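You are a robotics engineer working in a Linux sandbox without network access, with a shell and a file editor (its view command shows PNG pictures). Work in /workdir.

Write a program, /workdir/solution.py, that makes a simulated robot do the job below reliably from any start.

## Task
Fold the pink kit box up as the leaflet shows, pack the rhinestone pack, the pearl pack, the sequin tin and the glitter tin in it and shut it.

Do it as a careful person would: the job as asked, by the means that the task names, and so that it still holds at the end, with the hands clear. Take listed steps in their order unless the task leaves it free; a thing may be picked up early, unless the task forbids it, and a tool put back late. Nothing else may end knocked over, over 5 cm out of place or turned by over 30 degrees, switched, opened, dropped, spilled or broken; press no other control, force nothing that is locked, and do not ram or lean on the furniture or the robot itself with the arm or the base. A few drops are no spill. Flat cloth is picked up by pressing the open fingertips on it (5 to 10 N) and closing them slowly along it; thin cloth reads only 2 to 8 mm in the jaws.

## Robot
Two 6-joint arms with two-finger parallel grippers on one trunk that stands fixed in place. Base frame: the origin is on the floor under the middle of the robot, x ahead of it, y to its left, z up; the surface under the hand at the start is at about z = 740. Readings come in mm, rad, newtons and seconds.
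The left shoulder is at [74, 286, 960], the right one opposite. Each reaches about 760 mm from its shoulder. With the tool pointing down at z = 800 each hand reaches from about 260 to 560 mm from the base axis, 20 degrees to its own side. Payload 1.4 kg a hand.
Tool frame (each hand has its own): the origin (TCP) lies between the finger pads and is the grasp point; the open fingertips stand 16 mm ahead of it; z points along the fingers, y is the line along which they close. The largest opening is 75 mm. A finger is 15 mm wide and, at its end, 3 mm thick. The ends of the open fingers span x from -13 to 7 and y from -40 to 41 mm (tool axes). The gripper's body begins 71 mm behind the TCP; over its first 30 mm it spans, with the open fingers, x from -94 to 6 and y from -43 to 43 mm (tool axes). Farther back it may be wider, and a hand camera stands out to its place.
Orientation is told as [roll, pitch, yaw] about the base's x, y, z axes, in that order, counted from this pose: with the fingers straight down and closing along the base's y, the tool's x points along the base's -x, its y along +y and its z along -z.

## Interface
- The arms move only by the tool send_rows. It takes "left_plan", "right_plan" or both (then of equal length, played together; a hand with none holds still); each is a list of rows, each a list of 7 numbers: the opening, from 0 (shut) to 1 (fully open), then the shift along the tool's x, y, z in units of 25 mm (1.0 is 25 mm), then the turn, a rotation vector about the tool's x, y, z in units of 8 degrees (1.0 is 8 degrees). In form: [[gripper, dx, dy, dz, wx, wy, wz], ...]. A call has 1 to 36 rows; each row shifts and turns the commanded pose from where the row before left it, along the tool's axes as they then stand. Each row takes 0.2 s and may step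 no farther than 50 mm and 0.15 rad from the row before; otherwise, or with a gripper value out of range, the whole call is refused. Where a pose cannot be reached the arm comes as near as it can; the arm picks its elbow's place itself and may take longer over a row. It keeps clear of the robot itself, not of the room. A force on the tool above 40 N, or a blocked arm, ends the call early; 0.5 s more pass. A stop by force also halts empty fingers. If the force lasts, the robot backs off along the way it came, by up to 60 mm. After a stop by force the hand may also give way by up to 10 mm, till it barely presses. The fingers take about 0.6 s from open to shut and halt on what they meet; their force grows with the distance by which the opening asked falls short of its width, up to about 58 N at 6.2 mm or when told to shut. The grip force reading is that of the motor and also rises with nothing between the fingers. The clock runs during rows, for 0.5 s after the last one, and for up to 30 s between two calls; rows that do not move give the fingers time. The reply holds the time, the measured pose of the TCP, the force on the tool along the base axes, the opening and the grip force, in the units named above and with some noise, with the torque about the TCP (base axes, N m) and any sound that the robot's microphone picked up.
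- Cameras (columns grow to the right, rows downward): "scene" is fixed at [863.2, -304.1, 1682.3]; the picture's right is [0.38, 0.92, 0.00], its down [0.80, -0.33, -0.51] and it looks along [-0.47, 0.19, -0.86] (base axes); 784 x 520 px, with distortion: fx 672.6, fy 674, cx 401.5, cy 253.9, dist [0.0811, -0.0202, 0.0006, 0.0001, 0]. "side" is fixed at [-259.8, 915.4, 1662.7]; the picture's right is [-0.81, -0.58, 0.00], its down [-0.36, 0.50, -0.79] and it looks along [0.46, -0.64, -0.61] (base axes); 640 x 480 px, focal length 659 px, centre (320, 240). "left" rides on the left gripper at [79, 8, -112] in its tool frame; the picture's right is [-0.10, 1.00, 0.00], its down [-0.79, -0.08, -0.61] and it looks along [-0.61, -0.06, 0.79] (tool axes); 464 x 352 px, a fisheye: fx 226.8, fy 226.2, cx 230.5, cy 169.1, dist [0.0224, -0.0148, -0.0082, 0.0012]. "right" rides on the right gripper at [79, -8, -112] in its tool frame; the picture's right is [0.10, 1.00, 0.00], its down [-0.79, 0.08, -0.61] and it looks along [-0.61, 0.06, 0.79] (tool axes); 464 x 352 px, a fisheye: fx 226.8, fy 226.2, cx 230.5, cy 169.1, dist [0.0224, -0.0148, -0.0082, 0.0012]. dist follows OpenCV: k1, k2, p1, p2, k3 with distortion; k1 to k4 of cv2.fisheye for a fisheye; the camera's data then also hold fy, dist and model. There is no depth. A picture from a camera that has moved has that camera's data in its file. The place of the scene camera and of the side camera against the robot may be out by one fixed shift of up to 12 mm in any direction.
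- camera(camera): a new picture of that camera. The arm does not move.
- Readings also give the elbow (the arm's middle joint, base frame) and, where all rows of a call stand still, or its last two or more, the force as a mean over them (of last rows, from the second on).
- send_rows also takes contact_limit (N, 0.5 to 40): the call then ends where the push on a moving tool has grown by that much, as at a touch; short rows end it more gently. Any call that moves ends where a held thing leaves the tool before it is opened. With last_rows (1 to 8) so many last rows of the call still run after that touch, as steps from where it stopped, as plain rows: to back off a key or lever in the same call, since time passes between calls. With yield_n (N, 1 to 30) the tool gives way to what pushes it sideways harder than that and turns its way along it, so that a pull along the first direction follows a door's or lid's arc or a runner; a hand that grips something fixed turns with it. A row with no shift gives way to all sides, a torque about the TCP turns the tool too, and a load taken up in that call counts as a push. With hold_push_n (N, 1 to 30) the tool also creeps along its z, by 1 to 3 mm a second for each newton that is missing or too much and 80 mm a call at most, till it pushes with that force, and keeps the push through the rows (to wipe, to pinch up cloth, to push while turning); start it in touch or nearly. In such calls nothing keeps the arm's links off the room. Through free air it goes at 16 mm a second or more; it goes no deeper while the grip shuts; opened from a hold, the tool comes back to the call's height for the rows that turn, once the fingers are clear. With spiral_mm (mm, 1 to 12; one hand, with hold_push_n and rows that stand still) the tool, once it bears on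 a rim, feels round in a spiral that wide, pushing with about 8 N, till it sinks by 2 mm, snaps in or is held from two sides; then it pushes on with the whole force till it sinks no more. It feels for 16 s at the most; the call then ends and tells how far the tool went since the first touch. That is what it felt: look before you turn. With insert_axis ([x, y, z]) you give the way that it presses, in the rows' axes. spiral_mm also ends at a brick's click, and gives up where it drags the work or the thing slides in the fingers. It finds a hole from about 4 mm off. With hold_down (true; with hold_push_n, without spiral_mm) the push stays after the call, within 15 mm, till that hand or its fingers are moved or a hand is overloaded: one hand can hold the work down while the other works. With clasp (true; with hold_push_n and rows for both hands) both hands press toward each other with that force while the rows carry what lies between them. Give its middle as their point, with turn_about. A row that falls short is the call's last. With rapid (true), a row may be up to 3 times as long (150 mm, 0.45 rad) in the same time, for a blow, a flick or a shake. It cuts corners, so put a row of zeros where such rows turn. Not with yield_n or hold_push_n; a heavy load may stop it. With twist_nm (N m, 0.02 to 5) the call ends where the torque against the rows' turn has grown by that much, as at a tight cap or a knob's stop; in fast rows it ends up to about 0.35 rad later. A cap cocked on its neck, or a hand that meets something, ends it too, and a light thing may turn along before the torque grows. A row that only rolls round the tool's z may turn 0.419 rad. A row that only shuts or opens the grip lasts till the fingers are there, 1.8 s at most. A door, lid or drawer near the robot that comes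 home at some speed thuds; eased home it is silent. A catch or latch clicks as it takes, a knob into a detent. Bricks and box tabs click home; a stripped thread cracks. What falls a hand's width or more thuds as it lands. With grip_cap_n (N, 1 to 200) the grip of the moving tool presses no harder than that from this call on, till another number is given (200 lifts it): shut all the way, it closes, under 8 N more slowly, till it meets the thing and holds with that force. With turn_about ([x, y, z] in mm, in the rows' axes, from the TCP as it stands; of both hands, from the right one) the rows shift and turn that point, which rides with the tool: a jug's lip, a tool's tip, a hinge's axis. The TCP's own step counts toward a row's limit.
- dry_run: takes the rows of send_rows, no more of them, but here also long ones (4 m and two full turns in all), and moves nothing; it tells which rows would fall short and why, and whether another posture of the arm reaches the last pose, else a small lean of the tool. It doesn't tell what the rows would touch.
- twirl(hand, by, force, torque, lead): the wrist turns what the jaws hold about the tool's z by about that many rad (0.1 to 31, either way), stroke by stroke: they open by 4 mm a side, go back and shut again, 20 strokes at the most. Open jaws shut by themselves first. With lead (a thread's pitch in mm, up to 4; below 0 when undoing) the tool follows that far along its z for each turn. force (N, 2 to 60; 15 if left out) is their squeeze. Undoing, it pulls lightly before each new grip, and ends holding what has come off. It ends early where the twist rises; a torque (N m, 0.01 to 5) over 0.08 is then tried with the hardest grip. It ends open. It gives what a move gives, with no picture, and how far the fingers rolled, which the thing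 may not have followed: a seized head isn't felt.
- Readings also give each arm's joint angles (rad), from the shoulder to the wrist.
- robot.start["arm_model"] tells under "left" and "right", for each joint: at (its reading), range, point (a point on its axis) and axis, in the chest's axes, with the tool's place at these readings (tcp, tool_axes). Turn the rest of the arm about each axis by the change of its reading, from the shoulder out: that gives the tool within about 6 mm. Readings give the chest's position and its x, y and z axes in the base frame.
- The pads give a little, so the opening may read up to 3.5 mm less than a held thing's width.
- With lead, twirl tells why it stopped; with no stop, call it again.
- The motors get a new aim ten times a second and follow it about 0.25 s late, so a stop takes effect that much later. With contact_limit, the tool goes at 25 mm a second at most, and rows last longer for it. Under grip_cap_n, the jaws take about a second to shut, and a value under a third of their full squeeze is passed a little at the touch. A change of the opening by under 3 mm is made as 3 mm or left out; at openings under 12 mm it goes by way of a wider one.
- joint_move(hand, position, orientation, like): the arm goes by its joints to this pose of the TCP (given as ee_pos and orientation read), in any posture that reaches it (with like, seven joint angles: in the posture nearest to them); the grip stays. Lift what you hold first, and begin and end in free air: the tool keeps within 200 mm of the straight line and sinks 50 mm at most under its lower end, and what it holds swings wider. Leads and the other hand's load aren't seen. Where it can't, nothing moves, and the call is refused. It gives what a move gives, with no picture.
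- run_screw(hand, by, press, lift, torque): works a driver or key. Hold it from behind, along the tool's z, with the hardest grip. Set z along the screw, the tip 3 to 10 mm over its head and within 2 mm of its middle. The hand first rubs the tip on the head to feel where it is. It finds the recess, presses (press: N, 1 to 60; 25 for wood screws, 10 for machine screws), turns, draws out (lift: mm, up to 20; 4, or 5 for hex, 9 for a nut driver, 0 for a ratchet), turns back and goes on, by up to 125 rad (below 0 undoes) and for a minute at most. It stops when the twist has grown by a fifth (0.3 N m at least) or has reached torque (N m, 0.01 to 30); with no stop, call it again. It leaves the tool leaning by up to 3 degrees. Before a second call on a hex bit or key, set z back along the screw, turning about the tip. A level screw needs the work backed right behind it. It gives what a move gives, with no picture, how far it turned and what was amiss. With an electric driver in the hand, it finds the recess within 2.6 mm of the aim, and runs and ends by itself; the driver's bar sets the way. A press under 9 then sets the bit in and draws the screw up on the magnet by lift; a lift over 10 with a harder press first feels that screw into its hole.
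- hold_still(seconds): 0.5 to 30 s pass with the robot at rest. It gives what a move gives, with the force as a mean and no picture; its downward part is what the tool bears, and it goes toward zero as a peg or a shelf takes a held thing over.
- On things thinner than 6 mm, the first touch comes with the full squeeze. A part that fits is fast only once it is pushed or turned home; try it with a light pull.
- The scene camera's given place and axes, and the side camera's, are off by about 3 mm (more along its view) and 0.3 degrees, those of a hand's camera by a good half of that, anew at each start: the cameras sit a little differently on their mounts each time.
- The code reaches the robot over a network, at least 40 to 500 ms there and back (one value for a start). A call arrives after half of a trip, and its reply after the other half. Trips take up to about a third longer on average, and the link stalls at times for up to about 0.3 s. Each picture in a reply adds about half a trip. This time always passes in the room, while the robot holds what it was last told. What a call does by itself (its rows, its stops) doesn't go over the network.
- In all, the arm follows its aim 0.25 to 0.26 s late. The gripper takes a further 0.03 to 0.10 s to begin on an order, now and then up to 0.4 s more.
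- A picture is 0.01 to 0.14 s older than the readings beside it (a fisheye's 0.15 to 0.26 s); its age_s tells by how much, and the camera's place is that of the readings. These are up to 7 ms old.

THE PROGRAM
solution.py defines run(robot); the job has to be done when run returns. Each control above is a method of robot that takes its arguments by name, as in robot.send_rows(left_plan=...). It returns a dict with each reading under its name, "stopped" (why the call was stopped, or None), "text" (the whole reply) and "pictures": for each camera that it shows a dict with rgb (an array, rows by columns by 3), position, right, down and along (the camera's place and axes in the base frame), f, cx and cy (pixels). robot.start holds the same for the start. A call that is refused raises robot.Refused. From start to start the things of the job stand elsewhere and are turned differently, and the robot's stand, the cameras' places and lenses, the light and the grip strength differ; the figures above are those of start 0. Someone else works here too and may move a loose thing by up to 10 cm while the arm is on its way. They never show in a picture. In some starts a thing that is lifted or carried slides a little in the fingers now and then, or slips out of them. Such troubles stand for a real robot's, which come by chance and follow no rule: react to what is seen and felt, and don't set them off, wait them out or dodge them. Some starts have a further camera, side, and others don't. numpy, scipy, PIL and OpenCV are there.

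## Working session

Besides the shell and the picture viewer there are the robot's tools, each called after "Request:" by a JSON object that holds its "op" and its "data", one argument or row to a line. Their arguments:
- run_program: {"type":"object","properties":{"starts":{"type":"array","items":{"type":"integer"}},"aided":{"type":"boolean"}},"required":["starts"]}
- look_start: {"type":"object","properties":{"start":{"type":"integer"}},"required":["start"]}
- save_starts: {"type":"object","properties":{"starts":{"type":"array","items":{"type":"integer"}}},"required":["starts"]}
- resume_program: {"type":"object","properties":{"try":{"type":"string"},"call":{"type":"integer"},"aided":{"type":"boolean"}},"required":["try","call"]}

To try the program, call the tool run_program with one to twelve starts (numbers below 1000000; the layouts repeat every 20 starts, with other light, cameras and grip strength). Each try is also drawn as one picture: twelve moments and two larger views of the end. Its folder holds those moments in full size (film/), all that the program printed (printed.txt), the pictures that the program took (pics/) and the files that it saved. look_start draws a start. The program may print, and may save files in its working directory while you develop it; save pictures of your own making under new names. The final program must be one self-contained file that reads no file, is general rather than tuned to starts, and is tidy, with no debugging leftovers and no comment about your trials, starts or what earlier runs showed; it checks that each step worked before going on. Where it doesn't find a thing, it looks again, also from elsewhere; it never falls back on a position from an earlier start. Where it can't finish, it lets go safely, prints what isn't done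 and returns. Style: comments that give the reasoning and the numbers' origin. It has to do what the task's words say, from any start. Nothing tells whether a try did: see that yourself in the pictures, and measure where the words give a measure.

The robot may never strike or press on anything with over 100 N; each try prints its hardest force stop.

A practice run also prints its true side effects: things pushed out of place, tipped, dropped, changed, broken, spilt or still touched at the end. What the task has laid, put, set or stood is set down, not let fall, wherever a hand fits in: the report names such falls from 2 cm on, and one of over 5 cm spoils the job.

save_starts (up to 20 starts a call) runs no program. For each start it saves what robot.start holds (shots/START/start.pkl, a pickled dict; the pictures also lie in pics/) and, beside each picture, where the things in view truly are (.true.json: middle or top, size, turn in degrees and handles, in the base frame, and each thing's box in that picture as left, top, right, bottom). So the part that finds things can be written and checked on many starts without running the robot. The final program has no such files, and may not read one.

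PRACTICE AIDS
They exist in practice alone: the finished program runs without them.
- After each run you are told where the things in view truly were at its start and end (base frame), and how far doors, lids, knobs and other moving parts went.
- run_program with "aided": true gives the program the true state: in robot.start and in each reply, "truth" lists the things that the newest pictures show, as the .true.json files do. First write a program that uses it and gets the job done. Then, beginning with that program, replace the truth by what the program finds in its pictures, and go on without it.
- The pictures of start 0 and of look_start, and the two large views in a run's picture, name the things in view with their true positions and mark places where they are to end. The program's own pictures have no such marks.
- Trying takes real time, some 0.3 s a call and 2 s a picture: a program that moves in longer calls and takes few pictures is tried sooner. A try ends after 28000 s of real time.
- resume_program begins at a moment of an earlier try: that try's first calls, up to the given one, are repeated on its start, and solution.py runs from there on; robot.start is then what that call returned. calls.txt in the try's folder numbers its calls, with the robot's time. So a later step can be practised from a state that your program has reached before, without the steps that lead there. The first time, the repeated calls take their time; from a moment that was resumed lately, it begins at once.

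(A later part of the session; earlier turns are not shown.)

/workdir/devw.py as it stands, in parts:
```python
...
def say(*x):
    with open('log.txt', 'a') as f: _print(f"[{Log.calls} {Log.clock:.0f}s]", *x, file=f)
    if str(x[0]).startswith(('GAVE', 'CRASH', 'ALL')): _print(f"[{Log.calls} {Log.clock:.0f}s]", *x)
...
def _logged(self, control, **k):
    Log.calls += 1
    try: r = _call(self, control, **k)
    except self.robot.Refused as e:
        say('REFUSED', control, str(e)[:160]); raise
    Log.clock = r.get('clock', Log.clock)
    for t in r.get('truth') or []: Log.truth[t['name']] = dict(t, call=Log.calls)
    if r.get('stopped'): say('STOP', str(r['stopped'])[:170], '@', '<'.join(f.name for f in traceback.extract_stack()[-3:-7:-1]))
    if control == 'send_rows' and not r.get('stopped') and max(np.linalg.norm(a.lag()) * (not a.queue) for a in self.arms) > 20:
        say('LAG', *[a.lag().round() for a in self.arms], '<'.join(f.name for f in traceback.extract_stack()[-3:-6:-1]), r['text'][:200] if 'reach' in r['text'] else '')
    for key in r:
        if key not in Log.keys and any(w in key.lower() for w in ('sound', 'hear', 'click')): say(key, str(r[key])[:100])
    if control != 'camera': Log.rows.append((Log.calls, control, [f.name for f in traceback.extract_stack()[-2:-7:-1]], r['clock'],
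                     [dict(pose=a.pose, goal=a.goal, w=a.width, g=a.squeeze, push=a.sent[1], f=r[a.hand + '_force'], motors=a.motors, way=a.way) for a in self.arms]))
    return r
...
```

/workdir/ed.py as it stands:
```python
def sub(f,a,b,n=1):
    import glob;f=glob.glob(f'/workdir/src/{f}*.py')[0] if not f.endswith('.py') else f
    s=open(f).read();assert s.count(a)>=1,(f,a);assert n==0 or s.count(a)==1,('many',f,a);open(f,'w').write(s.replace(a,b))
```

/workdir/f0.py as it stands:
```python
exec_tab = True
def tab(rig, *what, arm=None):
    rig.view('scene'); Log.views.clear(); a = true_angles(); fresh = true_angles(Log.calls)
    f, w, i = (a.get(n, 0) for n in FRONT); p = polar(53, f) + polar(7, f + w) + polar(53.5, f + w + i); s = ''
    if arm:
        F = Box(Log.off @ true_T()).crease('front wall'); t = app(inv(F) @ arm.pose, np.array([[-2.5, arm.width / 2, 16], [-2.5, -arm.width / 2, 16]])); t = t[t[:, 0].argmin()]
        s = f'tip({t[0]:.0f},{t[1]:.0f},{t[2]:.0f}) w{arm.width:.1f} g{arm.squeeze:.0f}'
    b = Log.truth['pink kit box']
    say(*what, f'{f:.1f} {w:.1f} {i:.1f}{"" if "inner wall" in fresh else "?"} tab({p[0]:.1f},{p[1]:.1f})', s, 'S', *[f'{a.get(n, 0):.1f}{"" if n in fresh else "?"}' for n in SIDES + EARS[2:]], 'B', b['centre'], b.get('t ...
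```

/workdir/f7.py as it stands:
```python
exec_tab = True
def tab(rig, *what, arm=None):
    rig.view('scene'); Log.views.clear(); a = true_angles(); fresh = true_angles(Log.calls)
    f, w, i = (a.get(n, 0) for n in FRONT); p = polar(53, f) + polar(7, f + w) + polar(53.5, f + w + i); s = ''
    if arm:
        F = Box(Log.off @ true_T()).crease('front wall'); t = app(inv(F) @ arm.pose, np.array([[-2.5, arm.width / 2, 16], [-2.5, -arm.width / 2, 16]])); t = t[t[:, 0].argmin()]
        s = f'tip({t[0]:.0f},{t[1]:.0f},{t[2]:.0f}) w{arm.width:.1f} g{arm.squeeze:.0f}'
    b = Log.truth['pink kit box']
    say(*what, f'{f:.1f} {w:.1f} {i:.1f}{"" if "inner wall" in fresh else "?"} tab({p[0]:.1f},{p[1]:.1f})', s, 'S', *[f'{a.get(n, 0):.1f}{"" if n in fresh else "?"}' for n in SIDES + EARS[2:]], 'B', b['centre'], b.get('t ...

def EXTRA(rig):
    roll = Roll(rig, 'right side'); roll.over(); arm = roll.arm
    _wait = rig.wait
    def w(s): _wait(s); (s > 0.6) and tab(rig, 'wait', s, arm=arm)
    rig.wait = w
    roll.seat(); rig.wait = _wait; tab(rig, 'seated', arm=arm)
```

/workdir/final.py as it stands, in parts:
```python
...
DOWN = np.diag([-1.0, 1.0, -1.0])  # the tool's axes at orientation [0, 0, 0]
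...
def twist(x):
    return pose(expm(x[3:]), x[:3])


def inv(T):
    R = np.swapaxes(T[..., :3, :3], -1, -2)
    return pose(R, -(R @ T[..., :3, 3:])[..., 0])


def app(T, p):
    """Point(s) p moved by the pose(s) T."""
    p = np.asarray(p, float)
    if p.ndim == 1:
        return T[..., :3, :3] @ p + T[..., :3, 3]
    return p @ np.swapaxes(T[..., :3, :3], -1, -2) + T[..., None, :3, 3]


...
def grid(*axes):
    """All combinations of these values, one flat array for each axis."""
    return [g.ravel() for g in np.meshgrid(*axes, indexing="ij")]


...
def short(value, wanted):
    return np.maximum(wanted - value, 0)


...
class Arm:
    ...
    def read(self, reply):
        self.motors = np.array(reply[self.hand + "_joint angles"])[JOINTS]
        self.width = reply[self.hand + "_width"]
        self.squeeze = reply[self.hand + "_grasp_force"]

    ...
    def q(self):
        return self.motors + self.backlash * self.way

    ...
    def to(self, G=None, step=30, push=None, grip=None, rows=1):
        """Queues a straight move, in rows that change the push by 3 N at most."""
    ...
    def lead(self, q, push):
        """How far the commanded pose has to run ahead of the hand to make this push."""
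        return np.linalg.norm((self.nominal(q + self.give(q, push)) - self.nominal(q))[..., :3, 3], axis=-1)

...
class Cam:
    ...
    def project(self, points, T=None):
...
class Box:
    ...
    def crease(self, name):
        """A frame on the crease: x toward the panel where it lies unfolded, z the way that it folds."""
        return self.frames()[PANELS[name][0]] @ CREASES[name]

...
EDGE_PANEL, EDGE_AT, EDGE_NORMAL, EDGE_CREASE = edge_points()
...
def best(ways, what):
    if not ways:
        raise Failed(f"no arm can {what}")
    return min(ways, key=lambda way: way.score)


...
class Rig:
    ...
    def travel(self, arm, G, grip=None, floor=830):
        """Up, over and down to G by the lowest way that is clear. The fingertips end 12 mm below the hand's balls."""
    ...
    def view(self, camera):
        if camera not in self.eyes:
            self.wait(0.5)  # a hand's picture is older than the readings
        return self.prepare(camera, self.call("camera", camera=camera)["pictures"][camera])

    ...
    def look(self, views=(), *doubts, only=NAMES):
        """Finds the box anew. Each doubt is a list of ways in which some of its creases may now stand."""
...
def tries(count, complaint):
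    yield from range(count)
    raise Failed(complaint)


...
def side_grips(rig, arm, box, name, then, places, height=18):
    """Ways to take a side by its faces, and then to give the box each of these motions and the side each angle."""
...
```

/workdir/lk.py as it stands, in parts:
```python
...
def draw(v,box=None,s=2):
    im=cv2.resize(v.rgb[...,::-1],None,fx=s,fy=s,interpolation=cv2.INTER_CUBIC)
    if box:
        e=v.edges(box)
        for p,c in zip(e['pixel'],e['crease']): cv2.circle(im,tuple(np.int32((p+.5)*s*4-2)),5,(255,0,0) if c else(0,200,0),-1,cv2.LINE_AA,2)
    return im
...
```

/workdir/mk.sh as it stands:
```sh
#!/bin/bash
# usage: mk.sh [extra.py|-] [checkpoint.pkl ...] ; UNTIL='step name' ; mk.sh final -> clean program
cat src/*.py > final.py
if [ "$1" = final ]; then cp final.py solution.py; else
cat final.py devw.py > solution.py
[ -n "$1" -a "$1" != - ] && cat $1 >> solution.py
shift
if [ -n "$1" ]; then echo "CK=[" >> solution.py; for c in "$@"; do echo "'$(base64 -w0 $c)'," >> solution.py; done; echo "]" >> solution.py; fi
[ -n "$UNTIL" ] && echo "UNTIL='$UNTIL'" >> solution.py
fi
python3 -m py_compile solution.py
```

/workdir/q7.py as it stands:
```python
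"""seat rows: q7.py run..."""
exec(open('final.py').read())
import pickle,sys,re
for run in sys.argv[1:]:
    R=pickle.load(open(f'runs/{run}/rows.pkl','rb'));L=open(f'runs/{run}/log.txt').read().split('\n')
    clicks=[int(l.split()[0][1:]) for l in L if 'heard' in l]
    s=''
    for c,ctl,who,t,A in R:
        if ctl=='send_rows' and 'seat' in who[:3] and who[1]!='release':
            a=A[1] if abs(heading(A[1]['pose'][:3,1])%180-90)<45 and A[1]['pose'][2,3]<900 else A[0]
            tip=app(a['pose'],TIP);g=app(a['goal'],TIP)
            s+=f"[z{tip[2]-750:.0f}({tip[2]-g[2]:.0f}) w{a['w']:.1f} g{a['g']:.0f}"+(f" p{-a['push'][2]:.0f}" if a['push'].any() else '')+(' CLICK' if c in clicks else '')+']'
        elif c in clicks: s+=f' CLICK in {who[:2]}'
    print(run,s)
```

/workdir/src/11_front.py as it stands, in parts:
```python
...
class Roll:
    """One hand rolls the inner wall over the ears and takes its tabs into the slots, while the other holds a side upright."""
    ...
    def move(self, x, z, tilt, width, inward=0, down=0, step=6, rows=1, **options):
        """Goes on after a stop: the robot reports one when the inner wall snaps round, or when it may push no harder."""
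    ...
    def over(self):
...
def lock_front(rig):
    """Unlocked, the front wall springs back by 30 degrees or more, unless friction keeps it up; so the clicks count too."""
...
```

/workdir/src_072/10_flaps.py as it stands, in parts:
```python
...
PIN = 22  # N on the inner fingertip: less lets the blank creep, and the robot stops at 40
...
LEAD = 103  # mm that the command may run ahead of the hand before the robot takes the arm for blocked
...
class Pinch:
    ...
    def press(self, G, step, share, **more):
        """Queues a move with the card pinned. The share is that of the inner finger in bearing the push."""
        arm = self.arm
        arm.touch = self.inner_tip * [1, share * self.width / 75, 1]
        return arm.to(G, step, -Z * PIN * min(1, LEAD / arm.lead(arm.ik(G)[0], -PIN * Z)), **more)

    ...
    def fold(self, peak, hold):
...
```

```bash
cd /workdir && python3 - <<'E'
s=open('devw.py').read()
s=s.replace(", r['text'][:200] if 'reach' in r['text'] else '')",")")
s=s.replace("for w in ('sound', 'hear', 'click')): say(key, str(r[key])[:100])","for w in ('sound', 'hear', 'click', 'reach')): say(key, str(r[key])[:200], '@', '<'.join(f.name for f in traceback.extract_stack()[-3:-7:-1]) if 'reach' in key else '')")
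open('devw.py','w').write(s)
E
grep -l "reach" runs/07*/log.txt runs/066*/log.txt; grep -h "letting go" runs/071*/log.txt runs/066*/log.txt | cut -c1-220 | head; ./mk.sh f7.py runs/066_start71/ck_436.pkl
```

```text
runs/071_start76/log.txt
runs/066_start73/log.txt
[516 1115s] letting go: stopped in row 2 (left hand): the held thing left the tool; the commanded pose is now the measured one
[808 1898s] letting go: stopped in row 4 (right hand): the held thing left the tool; the commanded pose is now the measured one
[259 492s] letting go: the left arm does not reach [422. 178. 773.]
[589 1357s] letting go: stopped in row 4 (left hand): the held thing left the tool; the commanded pose is now the measured one
[592 1221s] letting go: stopped in row 4 (left hand): the held thing left the tool; the commanded pose is now the measured one
[566 1326s] letting go: stopped in row 1 (right hand): the held thing left the tool; the commanded pose is now the measured one
[979 2211s] letting go: no arm can bring the lid over
[865 1995s] letting go: stopped in row 8 (left hand): the force on the tool passed its limit at 40 N (the readings are from after the stop); the commanded pose is now the measured one
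[921 2110s] letting go: stopped in row 5 (right hand): the held thing left the tool; the commanded pose is now the measured one
[535 1308s] letting go: the box is not seen
```

Request:
{"op": "resume_program", "data": {
  "try": "066_start71",
  "call": 436,
  "aided": true
}}

```text
start 71: the program ran to its end; ended at 1126 s after 24 calls; force stops 0; side effects: none; picture: runs/077_start71/film.png
truly, at the start (base frame, mm): pink kit box middle [324.0, 164.0, 750.0], turned 0.0 degrees; rhinestone pack middle [209.0, -123.0, 758.0], turned 90.0 degrees; pink kit box inside top [324.0, 165.0, 752.0], turned 0.0 degrees; pearl pack middle [244.0, -227.0, 758.0], turned 128.0 degrees; sequin tin middle [465.0, -60.0, 758.0], turned 7.0 degrees; glitter tin middle [196.0, -34.0, 758.0], turned -149.0 degrees; teal project board middle [324.0, 165.0, 744.0], turned -90.0 degrees; pink kit box front wall middle [323.0, 50.0, 750.0], turned to -0.0 degrees (shut 90.0, open 0.0); pink kit box left side middle [216.0, 164.0, 750.0], turned to -0.0 degrees (shut 90.0, open 0.0); pink kit box wall top middle [323.0, 20.0, 750.0], turned to -0.0 degrees (shut 90.0, open 0.0); pink kit box right side middle [432.0, 163.0, 750.0], turned to -0.0 degrees (shut 90.0, open 0.0); pink kit box left front ear middle [215.0, 52.0, 750.0], turned to -0.0 degrees (shut 90.0, open 0.0); pink kit box back wall middle [325.0, 277.0, 750.0], turned to -0.0 degrees (shut 90.0, open 0.0); pink kit box right front ear middle [431.0, 50.0, 750.0], turned to -0.0 degrees (shut 90.0, open 0.0); pink kit box inner wall middle [323.0, -9.0, 750.0], turned to -0.0 degrees (shut 90.0, open 0.0); pink kit box left back ear middle [217.0, 277.0, 750.0], turned to 0.0 degrees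 (shut 90.0, open 0.0)
truly, at the end (base frame, mm): pink kit box middle [374.0, 180.0, 750.0], turned 0.0 degrees; rhinestone pack middle [209.0, -123.0, 758.0], turned 90.0 degrees; pink kit box inside top [374.0, 182.0, 752.0], turned 0.0 degrees; pearl pack middle [244.0, -227.0, 758.0], turned 128.0 degrees; sequin tin middle [466.0, -60.0, 758.0], turned 7.0 degrees; glitter tin middle [450.0, -173.0, 758.0], turned 141.0 degrees; pink kit box wall top middle [375.0, 97.0, 804.0], turned to 80.4 degrees (shut 90.0, open 0.0); pink kit box right back ear middle [427.0, 260.0, 778.0], turned to 97.3 degrees (shut 90.0, open 0.0); pink kit box left front ear middle [322.0, 96.0, 778.0], turned to 89.6 degrees (shut 90.0, open 0.0); pink kit box inner wall middle [375.0, 100.0, 778.0], turned to 98.7 degrees (shut 90.0, open 0.0); pink kit box front wall middle [375.0, 93.0, 777.0], turned to 89.5 degrees (shut 90.0, open 0.0); pink kit box right side middle [456.0, 181.0, 777.0], turned to 88.7 degrees (shut 90.0, open 0.0); pink kit box right front ear middle [428.0, 97.0, 778.0], turned to 89.6 degrees (shut 90.0, open 0.0); pink kit box back wall middle [373.0, 293.0, 751.0], turned to 0.0 degrees (shut 90.0, open 0.0); pink kit box left side middle [292.0, 179.0, 777.0], turned to 88.8 degrees (shut 90.0, open 0.0); teal project board middle [324.0, 165.0, 744.0], turned -90.0 degrees
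truly, parts that move: pink kit box front wall turns from 90 (shut) to 0 (open) degrees: -0 at the start, -0 to 90.7 on the way, 89.5 at the end; pink kit box left side turns from 90 (shut) to 0 (open) degrees: -0 at the start, -0 to 89.6 on the way, 88.8 at the end; pink kit box wall top turns from 90 (shut) to 0 (open) degrees: -0 at the start, -0 to 92 on the way, 80.4 at the end; pink kit box right side turns from 90 (shut) to 0 (open) degrees: -0 at the start, -0 to 89.3 on the way, 88.7 at the end; pink kit box left front ear turns from 90 (shut) to 0 (open) degrees: -0 at the start, -0 to 98 on the way, 89.6 at the end; pink kit box back wall turns from 90 (shut) to 0 (open) degrees: -0 at the start, -0 to 0.1 on the way, 0 at the end; pink kit box right front ear turns from 90 (shut) to 0 (open) degrees: -0 at the start, -0 to 96.1 on the way, 89.6 at the end; pink kit box inner wall turns from 90 (shut) to 0 (open) degrees: -0 at the start, -0 to 109.8 on the way, 98.7 at the end
```

```bash
cd /workdir; cat runs/077_start71/log.txt | cut -c1-300; python3 q7.py 077_start71
```

```text
[436 0s]  plan __init__: r 16 -1 20 right side
[447 1099s] STOP stopped in row 4 (right hand): the held thing left the tool; the commanded pose is now the measured one @ move<over<EXTRA<run
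[455 1115s] heard click, click @ 
[457 1117s] wait 1 89.6 81.3 99.1 tab(-6.5,0.6) tip(-7,6,3) w9.5 g9 S 88.8 88.7 89.6 89.6 B [374.0, 180.0, 750.0] 0
[460 1125s] seated 89.5 80.4 98.7 tab(-7.7,0.7) tip(-17,-14,88) w30.3 g0 S 88.8 88.7 89.6 89.6 B [374.0, 180.0, 750.0] 0
077_start71 [z29(-12) w15.1 g1][z31(-10) w9.7 g10][z10(-15) w9.5 g9 p17 CLICK]
```

```bash
cd /workdir && python3 - <<'E'
from ed import sub
sub('11', """            arm.to(grip=14)
            self.move(-10.5, 38, 0, 14)
""", """            arm.to(grip=14)
            for z in (26, 38):
                self.move(-10.5, z, 0, 14)
""")
E
cp f0.py f8.py && cat >> f8.py <<'E'

def EXTRA(rig):
    _seat = Roll.seat; n = [0]
    _wait = rig.wait; _rel = rig.release
    def seat(self):
        n[0] += 1
        def w(s): _wait(s); (s > 0.6) and tab(rig, 'wait', s, arm=self.arm)
        def rel(*a):
            if n[0] == 1: rig.clicks = 0
            _rel(*a)
        if n[0] == 1: rig.clicks = 2
        rig.wait, rig.release = w, rel
        try: _seat(self)
        finally: rig.wait, rig.release = _wait, _rel
        tab(rig, 'seated', arm=self.arm)
    Roll.seat = seat
    lock_front(rig)
E
./mk.sh f8.py runs/066_start71/ck_436.pkl
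```

```text
(no output)
```

Request:
{"op": "resume_program", "data": {
  "try": "066_start71",
  "call": 436,
  "aided": true
}}

```text
start 71: the program ran to its end; ended at 1271 s after 92 calls; force stops 0; side effects: none; picture: runs/078_start71/film.png
truly, at the start (base frame, mm): pink kit box middle [324.0, 164.0, 750.0], turned 0.0 degrees; rhinestone pack middle [209.0, -123.0, 758.0], turned 90.0 degrees; pink kit box inside top [324.0, 165.0, 752.0], turned 0.0 degrees; pearl pack middle [244.0, -227.0, 758.0], turned 128.0 degrees; sequin tin middle [465.0, -60.0, 758.0], turned 7.0 degrees; glitter tin middle [196.0, -34.0, 758.0], turned -149.0 degrees; teal project board middle [324.0, 165.0, 744.0], turned -90.0 degrees; pink kit box front wall middle [323.0, 50.0, 750.0], turned to -0.0 degrees (shut 90.0, open 0.0); pink kit box left side middle [216.0, 164.0, 750.0], turned to -0.0 degrees (shut 90.0, open 0.0); pink kit box wall top middle [323.0, 20.0, 750.0], turned to -0.0 degrees (shut 90.0, open 0.0); pink kit box right side middle [432.0, 163.0, 750.0], turned to -0.0 degrees (shut 90.0, open 0.0); pink kit box left front ear middle [215.0, 52.0, 750.0], turned to -0.0 degrees (shut 90.0, open 0.0); pink kit box back wall middle [325.0, 277.0, 750.0], turned to -0.0 degrees (shut 90.0, open 0.0); pink kit box right front ear middle [431.0, 50.0, 750.0], turned to -0.0 degrees (shut 90.0, open 0.0); pink kit box inner wall middle [323.0, -9.0, 750.0], turned to -0.0 degrees (shut 90.0, open 0.0); pink kit box left back ear middle [217.0, 277.0, 750.0], turned to 0.0 degrees (shut 90.0, open 0.0)
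truly, at the end (base frame, mm): pink kit box middle [383.0, 89.0, 750.0], turned 0.0 degrees; rhinestone pack middle [209.0, -123.0, 758.0], turned 90.0 degrees; pink kit box inside top [383.0, 90.0, 752.0], turned 0.0 degrees; pearl pack middle [244.0, -227.0, 758.0], turned 128.0 degrees; sequin tin middle [466.0, -60.0, 758.0], turned 7.0 degrees; glitter tin middle [450.0, -173.0, 758.0], turned 141.0 degrees; pink kit box wall top middle [383.0, 5.0, 804.0], turned to 79.9 degrees (shut 90.0, open 0.0); pink kit box inner wall middle [383.0, 9.0, 779.0], turned to 99.2 degrees (shut 90.0, open 0.0); pink kit box front wall middle [383.0, 2.0, 777.0], turned to 89.6 degrees (shut 90.0, open 0.0); pink kit box right front ear middle [436.0, 5.0, 778.0], turned to 89.6 degrees (shut 90.0, open 0.0); pink kit box right side middle [465.0, 89.0, 777.0], turned to 88.7 degrees (shut 90.0, open 0.0); pink kit box left side middle [301.0, 88.0, 777.0], turned to 88.7 degrees (shut 90.0, open 0.0); pink kit box right back ear middle [435.0, 168.0, 778.0], turned to 97.1 degrees (shut 90.0, open 0.0); pink kit box left back ear middle [330.0, 170.0, 778.0], turned to 93.3 degrees (shut 90.0, open 0.0); teal project board middle [324.0, 165.0, 744.0], turned -90.0 degrees; pink kit box back wall middle [382.0, 202.0, 751.0], turned to 0.0 degrees (shut 90.0, open 0.0)
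truly, parts that move: pink kit box front wall turns from 90 (shut) to 0 (open) degrees: -0 at the start, -0 to 90.7 on the way, 89.6 at the end; pink kit box left side turns from 90 (shut) to 0 (open) degrees: -0 at the start, -0 to 91.6 on the way, 88.7 at the end; pink kit box wall top turns from 90 (shut) to 0 (open) degrees: -0 at the start, -0 to 91.6 on the way, 79.9 at the end; pink kit box right side turns from 90 (shut) to 0 (open) degrees: -0 at the start, -0 to 89.2 on the way, 88.7 at the end; pink kit box left front ear turns from 90 (shut) to 0 (open) degrees: -0 at the start, -0 to 98.3 on the way, 89.6 at the end; pink kit box back wall turns from 90 (shut) to 0 (open) degrees: -0 at the start, -0.5 to 0.9 on the way, 0 at the end; pink kit box right front ear turns from 90 (shut) to 0 (open) degrees: -0 at the start, -0 to 95.8 on the way, 89.6 at the end; pink kit box inner wall turns from 90 (shut) to 0 (open) degrees: -0 at the start, -0 to 110.4 on the way, 99.2 at the end
```

```bash
cd /workdir; cat runs/078_start71/log.txt | cut -c1-250; python3 q7.py 078_start71
```

```text
[436 0s]  plan __init__: r 16 -1 20 right side
[447 1099s] STOP stopped in row 4 (right hand): the held thing left the tool; the commanded pose is now the measured one @ move<over<lock_front<EXTRA
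[458 1120s] wait 2 53.5 51.7 67.3 tab(-23.4,56.3) tip(-6,8,53) w0.0 g42 S 88.5 88.4 91.5 91.2 B [372.0, 180.0, 750.0] 0
[464 1132s] wait 2 50.9 54.2 65.4 tab(-21.2,56.7) tip(-2,6,52) w0.0 g42 S 88.2 88.5 93.7 91.8 B [372.0, 180.0, 750.0] 0
[470 1143s] wait 2 52.9 52.8 67.0 tab(-23.0,55.8) tip(-9,8,52) w0.0 g42 S 88.2 88.5 98.3 95.0 B [372.0, 180.0, 750.0] 0
[473 1150s] seated 52.2 50.6 63.5 tab(-21.0,61.4) tip(-10,-0,78) w0.0 g43 S 84.5 86.2 93.3 91.9 B [372.0, 180.0, 750.0] 0
[479 1161s] L45 look_at (365,171,1) e(-0,0,-0) fw=54/52 wt=53/51 iw=63/64 ls=85/84 rs=88/86
[482 1172s] L46 bring (365,171,1) e(-1,0,-0)
[482 1172s] drag to (380,80,0)
[491 1192s] L47 drag (379,79,0) e(0,-0,0)
[491 1192s]  plan __init__: r 7 -1 10 left side
[502 1221s] STOP stopped in row 4 (right hand): the held thing left the tool; the commanded pose is now the measured one @ move<over<lock_front<EXTRA
[513 1239s] wait 1 89.7 78.7 101.6 tab(-6.6,0.9) tip(-9,8,14) w9.5 g8 S 88.8 88.7 89.6 89.6 B [383.0, 89.0, 750.0] 0
[517 1247s] heard click, click @ 
[519 1249s] wait 1 89.6 80.6 99.8 tab(-6.5,0.7) tip(-5,5,27) w9.0 g23 S 88.7 88.7 89.6 89.6 B [383.0, 89.0, 750.0] 0
[522 1258s] seated 89.6 79.9 99.2 tab(-7.7,0.8) tip(-17,-3,92) w29.9 g0 S 88.7 88.7? 89.6 89.6 B [383.0, 89.0, 750.0] 0
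[528 1269s] L48 look_at (376,80,0) e(-0,-0,0) fw=90/90 wt=35/80 iw=70/99 ls=90/89 rs=91/89
078_start71 [z77(-1) w0.0 g43][z56(-2) w0.0 g42 p3][z53(-4) w0.0 g42 p14][z79(0) w0.0 g42][z54(-3) w0.0 g42 p3][z52(-5) w0.0 g43 p14][z76(-2) w0.0 g43][z55(-2) w0.0 g42 p3][z53(-4) w0.0 g42 p14][z24(-4) w13.9 g2][z31(-9) w13.9 g2][z32(-8) w9.5 g9][z20(-4) w9.9 g10 p16][z24(-4) w14.5 g0][z38(-2) w14.3 g0][z38(-2) w8.8 g23][z27(3) w9.0 g23 p26 CLICK]
```

```bash
cd /workdir; awk '{l=length($0); if (l>120) a++; if (l>130) b++; if (l>140) c++} END {print NR, a, b, c}' src/*.py; for f in src/*.py; do awk -v f=$(basename $f .py) 'length($0)>132 {print f":"FNR": "$0}' $f; done
```

```text
2212 66 17 5
04_box:22:         " front ear": (_name + " side", (108, -83), -90, [(84.5, -142.7), (122.3, -142.7), (132.7, -122.7), (132.7, -83), (84.5, -83)]),
04_box:23:         " back ear": (_name + " side", (108, 84.5), 90, [(84.5, 84.5), (132.7, 84.5), (132.7, 124.7), (122.3, 144.3), (84.5, 144.3)]),
05_see:97:         at = EDGE_AT[k] + np.outer(1.5 * up, Z) - normal * (1.5 * np.tan(np.radians(np.minimum(fold[k], 120)) / 2) * (up > 0))[:, None]
05_see:208:     J = np.column_stack([((view.project(e["point"], view.T @ inv(mount) @ twist(d) @ mount) - e["pixel"]) * e["across"]).sum(1) / d.max()
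06_find:99:                     patches.append((area * min(share, 1 / share) * area / cv2.contourArea(cv2.convexHull(contour)), outline, middle))
06_find:123:             return least_squares(misfit, x, args=(shown,), loss="soft_l1", f_scale=0.7, x_scale=np.r_[5, 5, 0.2, spread], max_nfev=25)
07_rig:67:                 self.call("joint_move", hand=arm.hand, position=arm.command[:3, 3].tolist(), like=np.insert(arm.motors, 2, 0).tolist(),
08_start:45:                 p = app(rig.box.T, [draw(-130, 130), draw(-170, 250 if arm.side > 0 else 100), 150 if len(arm.shots) < 3 else draw(55, 110)])
10_flaps:47:         cost = (0.2 * abs(roll[k]) + 25 * (angle < 7.5) * (abs(roll[k]) > 12) + 2 * slips + 0.02 * abs(y[k] - flap.places[0]) + 0.7 * (max(tops) - top[k]) + 300 * short(spare, 0.06) + turn
10_flaps:48:                 + 1.5 * short(LEAD, arm.lead(q[:, 1], -(PIN if angle < 25 else 18) * Z)) + 0.2 * short(70, arm.lead(q[:, 0], -PIN * Z)))
10_flaps:135:             self.press(self.at(self.tilt, self.width + 1, self.depth - 1), 30, 1, grip=self.width, rows=2).to(rows=3 if self.tilt > 12 else 1)
11_front:9: FINGERS = np.array([[x, s * (3 + 0.25 * (16 - z)), z] for x_low, z in ((-10, 16), (-13, 10), (-16, 4), (-20, -3), (-25, -9), (-30, -15), (-36, -21))
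11_front:210:         return best([way for arm in rig.arms for way in side_grips(rig, arm, box, name, [(np.eye(4), 93)], [0, 30, -30])], f"grip the {name}")
13_shut:12:     return [{"back wall": wall, "lid": lid, "lid flap": 66.0 if wall + lid < 160 else 90.0} for wall, lid in zip(*grid(walls, lids))]
```

```bash
cd /workdir && for f in src/*.py; do awk -v f=$(basename $f .py) 'length($0)>120 && length($0)<=132 {print f":"FNR": "$0}' $f; done; sed -n 14,30p src/04_box.py; sed -n 92,99p src/05_see.py; sed -n 204,211p src/05_see.py; sed -n 94,101p src/06_find.py; sed -n 36,56p src/08_start.py; sed -n 36,52p src/10_flaps.py
```

```text
02_arm:37:         self.take_model(start["arm_model"][hand], pose(square(np.array(start["chest axes"]).T), start["chest position"]))
02_arm:65:         self.steps = np.array([self.foot, p[1] * [1, 0, 1], X * np.linalg.norm(p[2] - p[1]), X * np.linalg.norm(p[3] - p[2]),
02_arm:153:         # A straight elbow counts as an end, and so does a wrist that is truly bent back by 79 degrees: it may jam there.
04_box:24:         " lid wing": ("lid", (75.5, 225), 90 - 90 * _s, [(75.5, 146), (87.7, 150), (96.3, 156.7), (110, 175), (121, 196.7),
05_see:11: HIDING = np.array([[np.inf if a == b else 5 if a == PANELS[b][0] or b == PANELS[a][0] else 1 for a in NAMES] for b in NAMES])
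05_see:29:                 crease = -1 if j < 0 or j == i else i if NAMES[j] == parent else j if PANELS[NAMES[j]][0] == name else -1
05_see:78:         hit = ((middles ** 2).sum(1) - along ** 2 < (radii + 0.008 * along) ** 2) & (along > radii + 15) & (along < reach[:, None])
05_see:131:             rim = np.linspace(corners, np.roll(corners, -1, 0), 4, endpoint=False, axis=1).reshape(-1, 3)  # the lens bends lines
05_see:159:         pixels = [view.project(app(frames[e["panel"]], e["at"][:, None])[:, 0], eye) for view, eye, e in zip(views, eyes, found)]
06_find:37:     return Box(search(views, outlines, lambda rgb: is_card(rgb) - 1.0 * is_board(rgb), box.T[:3, 3], reach, yaws), box.angles)
06_find:87:         mask = (hue > self.hues[0]) & (hue < self.hues[1]) & other & (saturation > self.least_saturation) & (value > 0.08)
06_find:108:         sights = [(view, (outline @ self.WAYS.T).max(0)) for view, _, outline, at in sights if np.linalg.norm(at - middle) < 45]
07_rig:88:         return np.min([guard, trunk_room(middles[..., 7:, :], radii[7:]), shoulder.min(-1), leaflet.min(-1), table.min(-1)], 0)
07_rig:210:         view = View(picture, [np.concatenate(parts) for parts in zip(*(arm.balls(arm.q, arm.width) for arm in self.arms))])
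07_rig:234:             R, eye = lean(azimuth + 180 + turn, azimuth + toward, by), point + offset - np.outer(back, np.r_[polar(1, azimuth), 0])
07_rig:237:             cost = 0.5 * off_aim + 0.15 * back + 0.02 * abs(turn) + 0.02 * np.linalg.norm(G[:, :3, 3] - arm.goal[:3, 3], axis=1)
07_rig:260:         fitted, _ = fit_box(box, views, [name for name in only if name in named or box.angles[name] > 3], 4, (5, 3, 2), only)
08_start:12:         rig.box, share = fit_box(search_box(views, Box(shift([400, 100, LEVEL])), 300, 90), views, [], 30, (12, 6, 3, 2))
09_drag:37:             ways += side_grips(rig, arm, box, name, [(motion, box.angles[name]) for motion in motions], [0, 25, -25], 24)[:1]
09_drag:60:     u, v, yaw = grid(np.arange(-75, 76, 15), np.arange(-300, 161, 15), np.arange(min(0, -skew) - 10, max(0, -skew) + 15, 10))
09_drag:66:     T = T[(app(inv(rig.board), corners)[..., 0].max(1) < BOARD[0] + 22) & (raised.min(1) > 185)]  # the leaflet and the trunk
10_flaps:8: FLAPS = {"left side": Flap(53, [0, -28, 28, -55, 55], 83, (156, 162)),  # any farther, the walls would bend its ears back
10_flaps:25:     """How far inside the crease the inner fingertip stands: close for lifting, far in to leave room for bending over."""
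10_flaps:34:     steps = [(-2, 75, -depth, 1.5), (top, 55 if angle < 20 else 15, -depth, 4), (top, 75, -depth, 4), (0, 75, -min(depth, 25), 80)]
10_flaps:49:         ways += rig.ways(arm, G[k], cost, 75, [box], [y[k], flip[k], roll[k], top[k]], but=[name, PANELS[name][0]], push=PIN)[:1]
10_flaps:140:         while start >= 20 and self.in_jaws(self.angle, self.tilt)[-2, 0] > self.width + 3:  # the edge has slid up the pad
10_flaps:161:         arm.to(self.at(self.tilt, opening, self.depth, 60), 15, grip=opening).to(self.at(self.tilt, opening, self.depth, 7), 12)
10_flaps:162:         arm.to(self.at(self.tilt, opening, self.depth, -5), 3).to(rows=2)  # a push that meets nothing would swing the wrist
10_flaps:175:         arm.to(self.at(tilt, self.width, self.depth), 10, -10 * Z).to(self.at(tilt, 75, self.depth), 10, grip=75, rows=2)
11_front:29:     points = app(boxes[0].T, [(u, s * v, 1.5) for s in (1, -1) for u, v in ((0, 175), (-55, 175), (55, 175), (0, 115), (0, 60))])
11_front:40:     Also how far the fingers overhang their tips. Pushed high up, the side would give way inward and jam the ear on the floor."""
11_front:49:         low = outline[..., 2] - outline[..., 2].min(1, keepdims=True) < 56 - height  # the part that is below the ear's upper edge
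11_front:64:         cost = 1.5 * overhang + 0.2 * by[i] + 0.01 * abs(turn[i]) + 500 * short(arm.ik(shift(62 * Z) @ G[:, 6])[1], 0.08)
11_front:65:         if pushers := rig.ways(arm, G, cost, 0, [box, box.folded({PANELS[name][0]: 90})], [overhang, follow], but=[name]):
11_front:77:                 rig.look([rig.peer(point, 220 * Z + 60 * rig.box.crease(name)[:3, 0])], any_angle(side, 50, 96), any_angle(name))
11_front:113:     rig.look([rig.peer(app(rig.box.T, [0, -90, 20]), offset)], FRONT_STATES, *[any_angle(name, 50, 96) for name in SIDES])
11_front:125:     sweep = [(135, 75, -50, 0), (135, 26, -50, 0), (95, 26, -50, 0), (55, 32, -50, 0), (22, 42, -45, 0), (-4, 46, -38, 0)]
11_front:176:     """The steps that bring the front wall upright and the inner fingertip on to the inner wall, and the steps from there."""
11_front:187:         entry = [(*polar(130, angles[0] + 8), -50, 0)] + [(*polar(radius, a), np.clip(a - 92, -54, -22), 0) for a in angles]
11_front:223:     """One hand rolls the inner wall over the ears and takes its tabs into the slots, while the other holds a side upright."""
11_front:237:         """Goes on after a stop: the robot reports one when the inner wall snaps round, or when it may push no harder."""
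11_front:264:         """The tabs stand just above their slots. A light grip that slides down both walls takes them in, each with a click.
11_front:266:         The jaws often squeeze harder than they are told, and then the pads do not slide; so it may take several strokes."""
11_front:279:         for x in (-9, -6, -12):  # tabs that are part of the way in hold the wall up, and a press on its top takes them home
11_front:290:     """Unlocked, the front wall springs back by 30 degrees or more, unless friction keeps it up; so the clicks count too."""
12_pack:34:         there = (np.linalg.norm(G[:, 0, :3, 3] - arm.goal[:3, 3], axis=1) < 25) & (G[:, 0, :3, 0] @ arm.goal[:3, 0] > 0.98)
12_pack:62:     turns = heading(thing.T[:3, 1]) + np.add.outer([0, 90, 180, 270], [0, -30, 30] if thing.round else [0, -18, 18]).ravel()
13_shut:16:     """x and z, from the back wall's crease, of a fingertip behind the lid. The wall turns by 90 degrees, then the lid."""
13_shut:43:         radius, tilt = np.interp(angle, [90, 136], [120, 58]), np.interp(angle, [45, 80, 110, 142], [-52, -42, -42, -28])
13_shut:61:     """A fingertip is hooked over the front wall, clear of the lid's flap. Before that, the tray may be tipped up by it."""
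13_shut:88:     """Leaves the lid some 36 degrees ajar, held down by the inner fingertip, with the outer one behind the back wall."""
13_shut:129:         push = plan_tuck(rig, tucker, rig.box, 90 - rig.box.angles["lid"], rig.box.angles["lid flap"], 114 + 4 * tried).poses
        [(26, -197), (29, -200), (61, -200), (64, -197), (76, -197), (79.5, -146.5)])),
    "back wall": ("base", (0, 86.5), 90, mirrored([(80.5, 86.5), (80.5, 139.5)])),
    "lid": ("back wall", (0, 139.5), 90, mirrored([(76.5, 139.5), (76.5, 303)])),
    "lid flap": ("lid", (0, 303), 90, mirrored([(73, 303), (59.3, 349.3)])),
}
for _name, _s in (("left", -1), ("right", 1)):
    for _part, (_parent, _at, _out, _shape) in {
        " side": ("base", (81.5, 0), 90 - 90 * _s, [(81.5, -83), (134.4, -83), (134.4, 84.5), (81.5, 84.5)]),
        " front ear": (_name + " side", (108, -83), -90, [(84.5, -142.7), (122.3, -142.7), (132.7, -122.7), (132.7, -83), (84.5, -83)]),
        " back ear": (_name + " side", (108, 84.5), 90, [(84.5, 84.5), (132.7, 84.5), (132.7, 124.7), (122.3, 144.3), (84.5, 144.3)]),
        " lid wing": ("lid", (75.5, 225), 90 - 90 * _s, [(75.5, 146), (87.7, 150), (96.3, 156.7), (110, 175), (121, 196.7),
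                                                         (121, 281.3), (75.5, 298.6)]),
    }.items():
        PANELS[_name + _part] = (_parent, (_s * _at[0], _at[1]), _out, [(_s * u, v) for u, v in _shape][::_s])
CREASES = {name: pose(rot(Z, out), (*at, 0)) for name, (_, at, out, _) in PANELS.items()}


        k = np.flatnonzero(((EDGE_CREASE < 0) | (fold > 25)) & np.isin(EDGE_PANEL, [NAMES.index(n) for n in only]))
        T, normal = frames[EDGE_PANEL[k]], EDGE_NORMAL[k]
        eye = unit(app(inv(T), self.T[:3, 3]) - EDGE_AT[k])
        up = np.sign(eye[:, 2])
        # Inside a fold the two faces meet short of the crease.
        at = EDGE_AT[k] + np.outer(1.5 * up, Z) - normal * (1.5 * np.tan(np.radians(np.minimum(fold[k], 120)) / 2) * (up > 0))[:, None]
        cut = (EDGE_CREASE[k] < 0) & ((eye * normal).sum(1) > 0)  # the card's thickness shows
        offsets = np.stack([0 * normal, np.cross(Z, normal), normal, np.outer(-3 * up * cut, Z)], 1)

def pose_weight(view, box, mount):
    """The matrix that turns an error in the tool's pose into the rms shift of the edges, in fifths of a pixel."""
    e = view.edges(box)
    J = np.column_stack([((view.project(e["point"], view.T @ inv(mount) @ twist(d) @ mount) - e["pixel"]) * e["across"]).sum(1) / d.max()
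                         for d in np.diag([0.1] * 3 + [0.001] * 3)])
    return np.linalg.cholesky(J.T @ J / len(J) + 1e-9 * np.eye(6)).T / 0.2

                middle = view.on_plane(outline.mean(0), LEVEL + 7.5)[0]
                u, v, _ = app(inv(board), middle)
                share = area / cv2.contourArea(cv2.convexHull(view.project(middle + self.corners).astype("f4")))
                # The table ends just short of the board on the robot's side, and the floor there is brown.
                if 0.3 < share < 1.5 and -185 < u < BOARD[0] + 120 and abs(v) < BOARD[1] + 200:
                    patches.append((area * min(share, 1 / share) * area / cv2.contourArea(cv2.convexHull(contour)), outline, middle))
        return max(patches, key=lambda patch: patch[0], default=None)

    other, draw = rig.other(arm), np.random.default_rng(0).uniform
    rig.park(other)
    for _ in tries(20, f"the {arm.hand} hand's camera does not see the blank"):
        if len(arm.shots) >= 11:
            return
        with rig.recovering():
            # The fixed cameras tell whether the blank has stayed. If so, their noise is not taken over.
            before = rig.box
            for _ in tries(500, "no posture to look from"):
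                p = app(rig.box.T, [draw(-130, 130), draw(-170, 250 if arm.side > 0 else 100), 150 if len(arm.shots) < 3 else draw(55, 110)])
                azimuth = heading(p - arm.foot)
                G = pose(lean(azimuth + 180 + draw(-80, 80), azimuth + draw(-70, 70), draw(0, 45)), p)
                q, spare = arm.ik(G)
                if spare > 0.2 and min(rig.room(arm, q, arm.balls(q, 75)), rig.mutual(arm, q, 75, other.q, 75)) > 40:
                    break
            rig.travel(arm, G, floor=800)
            rig.look()
            distance, angle = gap(before.T, rig.box.T)
            if distance < 3 and angle < 0.015:
                rig.box = before
            shoot(rig, arm)
    # The board has to back the inner fingertip, and the outer one too while that gropes for a low edge.
    backed = inside(rig.board, app(F, np.column_stack([0 * y + (flap.length if angle < 8 else -depth), y, 0 * y])))
    k, ways = np.flatnonzero(backed > 14), []
    for arm in rig.arms if len(k) else []:
        arm.touch = TIP
        q = arm.ik(G[k])[0][:, :3]
        pressing = q + arm.give(q, -18 * Z)
        spare = np.minimum(pressing - arm.limits[:, 0], arm.limits[:, 1] - pressing).min((1, 2))
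        turn = np.abs(q[:, 0, 5] - arm.q_goal[5]) if gap(arm.goal, F)[0] < 200 else 0
        slips = np.array([rig.slips[name, arm.hand, *choice] for choice in zip(flip[k], roll[k])])
        # A low edge slips off a fingertip that leans far along it, since only a corner of the pad gets down to it.
        cost = (0.2 * abs(roll[k]) + 25 * (angle < 7.5) * (abs(roll[k]) > 12) + 2 * slips + 0.02 * abs(y[k] - flap.places[0]) + 0.7 * (max(tops) - top[k]) + 300 * short(spare, 0.06) + turn
                + 1.5 * short(LEAD, arm.lead(q[:, 1], -(PIN if angle < 25 else 18) * Z)) + 0.2 * short(70, arm.lead(q[:, 0], -PIN * Z)))
        ways += rig.ways(arm, G[k], cost, 75, [box], [y[k], flip[k], roll[k], top[k]], but=[name, PANELS[name][0]], push=PIN)[:1]
    return best(ways, f"pinch the {name}")
```

```bash
cd /workdir && python3 - <<'E'
from ed import sub
sub('04', '''(_name + " side", (108, -83), -90, [(84.5, -142.7)''', '''(_name + " side", (108, -83), -90,
                       [(84.5, -142.7)''')
sub('04', '''(_name + " side", (108, 84.5), 90, [(84.5, 84.5)''', '''(_name + " side", (108, 84.5), 90,
                      [(84.5, 84.5)''')
sub('04', '''90 - 90 * _s, [(75.5, 146), (87.7, 150), (96.3, 156.7), (110, 175), (121, 196.7),
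                                                         (121, 281.3), (75.5, 298.6)]),''', '''90 - 90 * _s,
                      [(75.5, 146), (87.7, 150), (96.3, 156.7), (110, 175), (121, 196.7), (121, 281.3), (75.5, 298.6)]),''')
sub('05', '''        # Inside a fold the two faces meet short of the crease.
        at = EDGE_AT[k] + np.outer(1.5 * up, Z) - normal * (1.5 * np.tan(np.radians(np.minimum(fold[k], 120)) / 2) * (up > 0))[:, None]
''', '''        inset = 1.5 * np.tan(np.radians(np.minimum(fold[k], 120)) / 2)  # inside a fold the two faces meet short of the crease
        at = EDGE_AT[k] + np.outer(1.5 * up, Z) - normal * (inset * (up > 0))[:, None]
''')
sub('05', '''    J = np.column_stack([((view.project(e["point"], view.T @ inv(mount) @ twist(d) @ mount) - e["pixel"]) * e["across"]).sum(1) / d.max()
                         for d in np.diag([0.1] * 3 + [0.001] * 3)])
''', '''    steps = np.array([0.1] * 3 + [0.001] * 3)
    moved = [view.project(e["point"], view.T @ inv(mount) @ twist(d) @ mount) for d in np.diag(steps)]
    J = ((moved - e["pixel"]) * e["across"]).sum(-1).T / steps
''')
sub('06', '''                    patches.append((area * min(share, 1 / share) * area / cv2.contourArea(cv2.convexHull(contour)), outline, middle))
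''', '''                    solid = area / cv2.contourArea(cv2.convexHull(contour))
                    patches.append((area * min(share, 1 / share) * solid, outline, middle))
''')
sub('06', '''            return least_squares(misfit, x, args=(shown,), loss="soft_l1", f_scale=0.7, x_scale=np.r_[5, 5, 0.2, spread], max_nfev=25)
''', '''            return least_squares(misfit, x, args=(shown,), loss="soft_l1", f_scale=0.7,
                                 x_scale=np.r_[5, 5, 0.2, spread], max_nfev=25)
''')
sub('07', '''position=arm.command[:3, 3].tolist(), like=np.insert(arm.motors, 2, 0).tolist(),
                          orientation=Rotation.from_matrix(arm.command[:3, :3] @ DOWN).as_euler("xyz").tolist())''', '''position=arm.command[:3, 3].tolist(),
                          orientation=Rotation.from_matrix(arm.command[:3, :3] @ DOWN).as_euler("xyz").tolist(),
                          like=np.insert(arm.motors, 2, 0).tolist())''')
sub('08', '''            # The fixed cameras tell whether the blank has stayed. If so, their noise is not taken over.
            before = rig.box
            for _ in tries(500, "no posture to look from"):
                p = app(rig.box.T, [draw(-130, 130), draw(-170, 250 if arm.side > 0 else 100), 150 if len(arm.shots) < 3 else draw(55, 110)])
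''', '''            for _ in tries(500, "no posture to look from"):
                u, v = draw(-130, 130), draw(-170, 250 if arm.side > 0 else 100)
                p = app(rig.box.T, [u, v, 150 if len(arm.shots) < 3 else draw(55, 110)])  # high while the errors are unknown
''')
sub('08', '''            rig.travel(arm, G, floor=800)
            rig.look()
''', '''            rig.travel(arm, G, floor=800)
            # The fixed cameras tell whether the blank has stayed. If so, their noise is not taken over.
            before = rig.box
            rig.look()
''')
sub('10', '''        # A low edge slips off a fingertip that leans far along it, since only a corner of the pad gets down to it.
        cost = (0.2 * abs(roll[k]) + 25 * (angle < 7.5) * (abs(roll[k]) > 12) + 2 * slips + 0.02 * abs(y[k] - flap.places[0]) + 0.7 * (max(tops) - top[k]) + 300 * short(spare, 0.06) + turn
                + 1.5 * short(LEAD, arm.lead(q[:, 1], -(PIN if angle < 25 else 18) * Z)) + 0.2 * short(70, arm.lead(q[:, 0], -PIN * Z)))
''', '''        # A low edge slips off a fingertip that leans far along it, since only a corner of the pad gets down to it.
        cost = 0.2 * abs(roll[k]) + 25 * (angle < 7.5) * (abs(roll[k]) > 12) + 2 * slips
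        cost += 0.02 * abs(y[k] - flap.places[0]) + 0.7 * (max(tops) - top[k]) + 300 * short(spare, 0.06) + turn
        cost += 1.5 * short(LEAD, arm.lead(q[:, 1], -(PIN if angle < 25 else 18) * Z))
        cost += 0.2 * short(70, arm.lead(q[:, 0], -PIN * Z))
''')
sub('10', '''            self.press(self.at(self.tilt, self.width + 1, self.depth - 1), 30, 1, grip=self.width, rows=2).to(rows=3 if self.tilt > 12 else 1)
''', '''            G = self.at(self.tilt, self.width + 1, self.depth - 1)
            self.press(G, 30, 1, grip=self.width, rows=2).to(rows=3 if self.tilt > 12 else 1)
''')
sub('11', '''FINGERS = np.array([[x, s * (3 + 0.25 * (16 - z)), z] for x_low, z in ((-10, 16), (-13, 10), (-16, 4), (-20, -3), (-25, -9), (-30, -15), (-36, -21))
''', '''FINGERS = np.array([[x, s * (3 + 0.25 * (16 - z)), z]
                    for x_low, z in ((-10, 16), (-13, 10), (-16, 4), (-20, -3), (-25, -9), (-30, -15), (-36, -21))
''')
sub('11', '''        return best([way for arm in rig.arms for way in side_grips(rig, arm, box, name, [(np.eye(4), 93)], [0, 30, -30])], f"grip the {name}")
''', '''        ways = [way for arm in rig.arms for way in side_grips(rig, arm, box, name, [(np.eye(4), 93)], [0, 30, -30])]
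        return best(ways, f"grip the {name}")
''')
sub('13', '''    return [{"back wall": wall, "lid": lid, "lid flap": 66.0 if wall + lid < 160 else 90.0} for wall, lid in zip(*grid(walls, lids))]
''', '''    return [{"back wall": wall, "lid": lid, "lid flap": 66.0 if wall + lid < 160 else 90.0}
            for wall, lid in zip(*grid(walls, lids))]
''')
E
sed -n 100,190p src/10_flaps.py; ./mk.sh; timeout 560 python3 mock3.py 3 2>&1 | tail -12 | cut -c1-200
```

```text
        if distance < 170 and angle < 0.6 and self.arm.goal[2, 3] > LEVEL + 75:
            with contextlib.suppress(Failed):
                self.arm.to(G, 20, grip=75)
        if not self.arm.queue:
            self.rig.park(self.rig.other(self.arm))
            self.rig.travel(self.arm, G, 75)
        self.rig.play()

    def inspect(self):
        """From straight above, a low flap's angle hardly shows, so a second picture is taken from its inner side."""
        views = []
        for depths in ((130, 90), (min(self.depth, 25),)):
            depth = next((depth for depth in depths if self.rig.ways(
                self.arm, self.at(0, 75, depth, 75)[None, None], np.zeros(1), 75, [self.rig.box], [])), None)
            if depth is not None:
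                self.hover(self.at(0, 75, depth, 75))
                views.append(self.rig.view(self.arm.hand))
        self.rig.look(views, any_angle(self.name))

    def lift(self):
        """The outer pad grips the flap's edge by friction and carries it up as the hand tilts."""
        arm, start = self.arm, self.angle
        edge = self.in_jaws(self.angle, self.tilt)[-2]
        for _ in range(6):  # the jaws follow no step under 3 mm
            self.width -= 3.05
            self.press(self.at(self.tilt, self.width + 1, self.depth - 1), 3, 0.7, grip=self.width, rows=2).to()
            self.rig.play()
            if arm.squeeze >= 9.5:
                break
        bite, weak = edge[0] - self.width, 0
        for self.tilt in np.linspace(self.tilt, self.last_tilt, math.ceil((self.last_tilt - self.tilt) / 5) + 1)[1:]:
            while self.in_jaws(self.angle, self.tilt)[-2, 1] < max(0, edge[1]) and self.angle < 110:
                self.angle += 0.5
            # The squeeze fades as the flap rises, but closing would knock a low edge off the pad.
            needed = self.in_jaws(self.angle, self.tilt)[-2, 0] - bite
            if not self.gently and (needed < self.width - 2.5 and arm.squeeze < 12 or arm.squeeze < 6.5):
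                self.width = max(8, min(needed, self.width - 3.05))
            G = self.at(self.tilt, self.width + 1, self.depth - 1)
            self.press(G, 30, 1, grip=self.width, rows=2).to(rows=3 if self.tilt > 12 else 1)
            self.rig.play()
            weak = weak + 1 if arm.squeeze < 2 else 0
            if weak == 2 and start < 20 or self.gently and arm.squeeze < 6.3:
                break
        while start >= 20 and self.in_jaws(self.angle, self.tilt)[-2, 0] > self.width + 3:  # the edge has slid up the pad
            self.angle += 1

    def bend_over(self, peak):
        """The outer finger pushes the flap's face over, toward the inner one."""
        start, first_tilt, peak = self.angle, self.tilt, max(self.angle + 1, min(peak, 110 + 1.25 * self.depth))
        for angle in np.linspace(start, peak, math.ceil((peak - start) / 6) + 1)[1:]:
            tilt = np.interp(angle, [start, max(105, start + 25)], [first_tilt, self.top])
            if angle > 110:  # the outer fingertip must stay on the flap
                tilt = min(tilt, heading(self.in_jaws(angle, 0)[31]))
            flap = self.in_jaws(angle, tilt)
            if flap[:, 0].min() < 2:
                break
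            self.angle, self.tilt, self.width = angle, tilt, flap[flap[:, 1] > -0.5, 0].max()
            self.press(self.at(tilt, self.width, self.depth), 20, np.interp(angle, [120, 170], [1, 0]), grip=self.width)
        self.rig.play()

    def fold(self, peak, hold):
        rig, arm, start = self.rig, self.arm, self.angle
        opening = min(75, self.width + 9)
        self.hover(self.at(self.tilt, opening, self.depth, 75))
        arm.to(self.at(self.tilt, opening, self.depth, 60), 15, grip=opening).to(self.at(self.tilt, opening, self.depth, 7), 12)
        arm.to(self.at(self.tilt, opening, self.depth, -5), 3).to(rows=2)  # a push that meets nothing would swing the wrist
        self.press(self.at(self.tilt, opening, self.depth), 3, 0.15 if self.tilt < 0 else 1)
        with contextlib.suppress(Stopped):  # the way out is the same, and the next look tells what was gained
            if start < STEEP:
                self.lift()
            if start >= STEEP or start >= 20 and arm.squeeze < 5.5:
                self.bend_over(peak)
            if start > 12 or arm.squeeze > 2:
                rig.wait(hold)
        rig.box = rig.box.folded({self.name: max(start, min(0.6 * self.angle, 0.65 * (self.angle - 11)))})
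        # The flap springs back against the outer finger, so the card stays pinned until the jaws are open.
        tilt = min(30, max(self.tilt, 25) if self.angle > 140 else self.tilt)
        arm.touch = self.inner_tip
        arm.to(self.at(tilt, self.width, self.depth), 10, -10 * Z).to(self.at(tilt, 75, self.depth), 10, grip=75, rows=2)
        arm.to(self.at(min(tilt, 15), 75, self.depth, 8), 12, 0 * Z).toward(self.at(0, 75, min(self.depth, 25), 75), 15)
        rig.play()


def raise_flap(rig, name):
    """Pinch by pinch, since each one takes the flap some 40 degrees beyond where it then stays."""
    flap, bends, slips, before, pinch = FLAPS[name], 0, 0, -9, None
    for _ in tries(30, f"the {name} does not stay up"):
        with rig.recovering():
            if rig.box.angles[name] < STEEP or score(lambda box: plan_pinch(rig, box, name), rig.box) == np.inf:
                bring(rig, lambda box: plan_flap(rig, box, name), good=16 if rig.box.angles[name] < 3.5 else 30)
            Pinch(rig, name).inspect()
[792 1455s] GAVE UP the front wall does not lock
```

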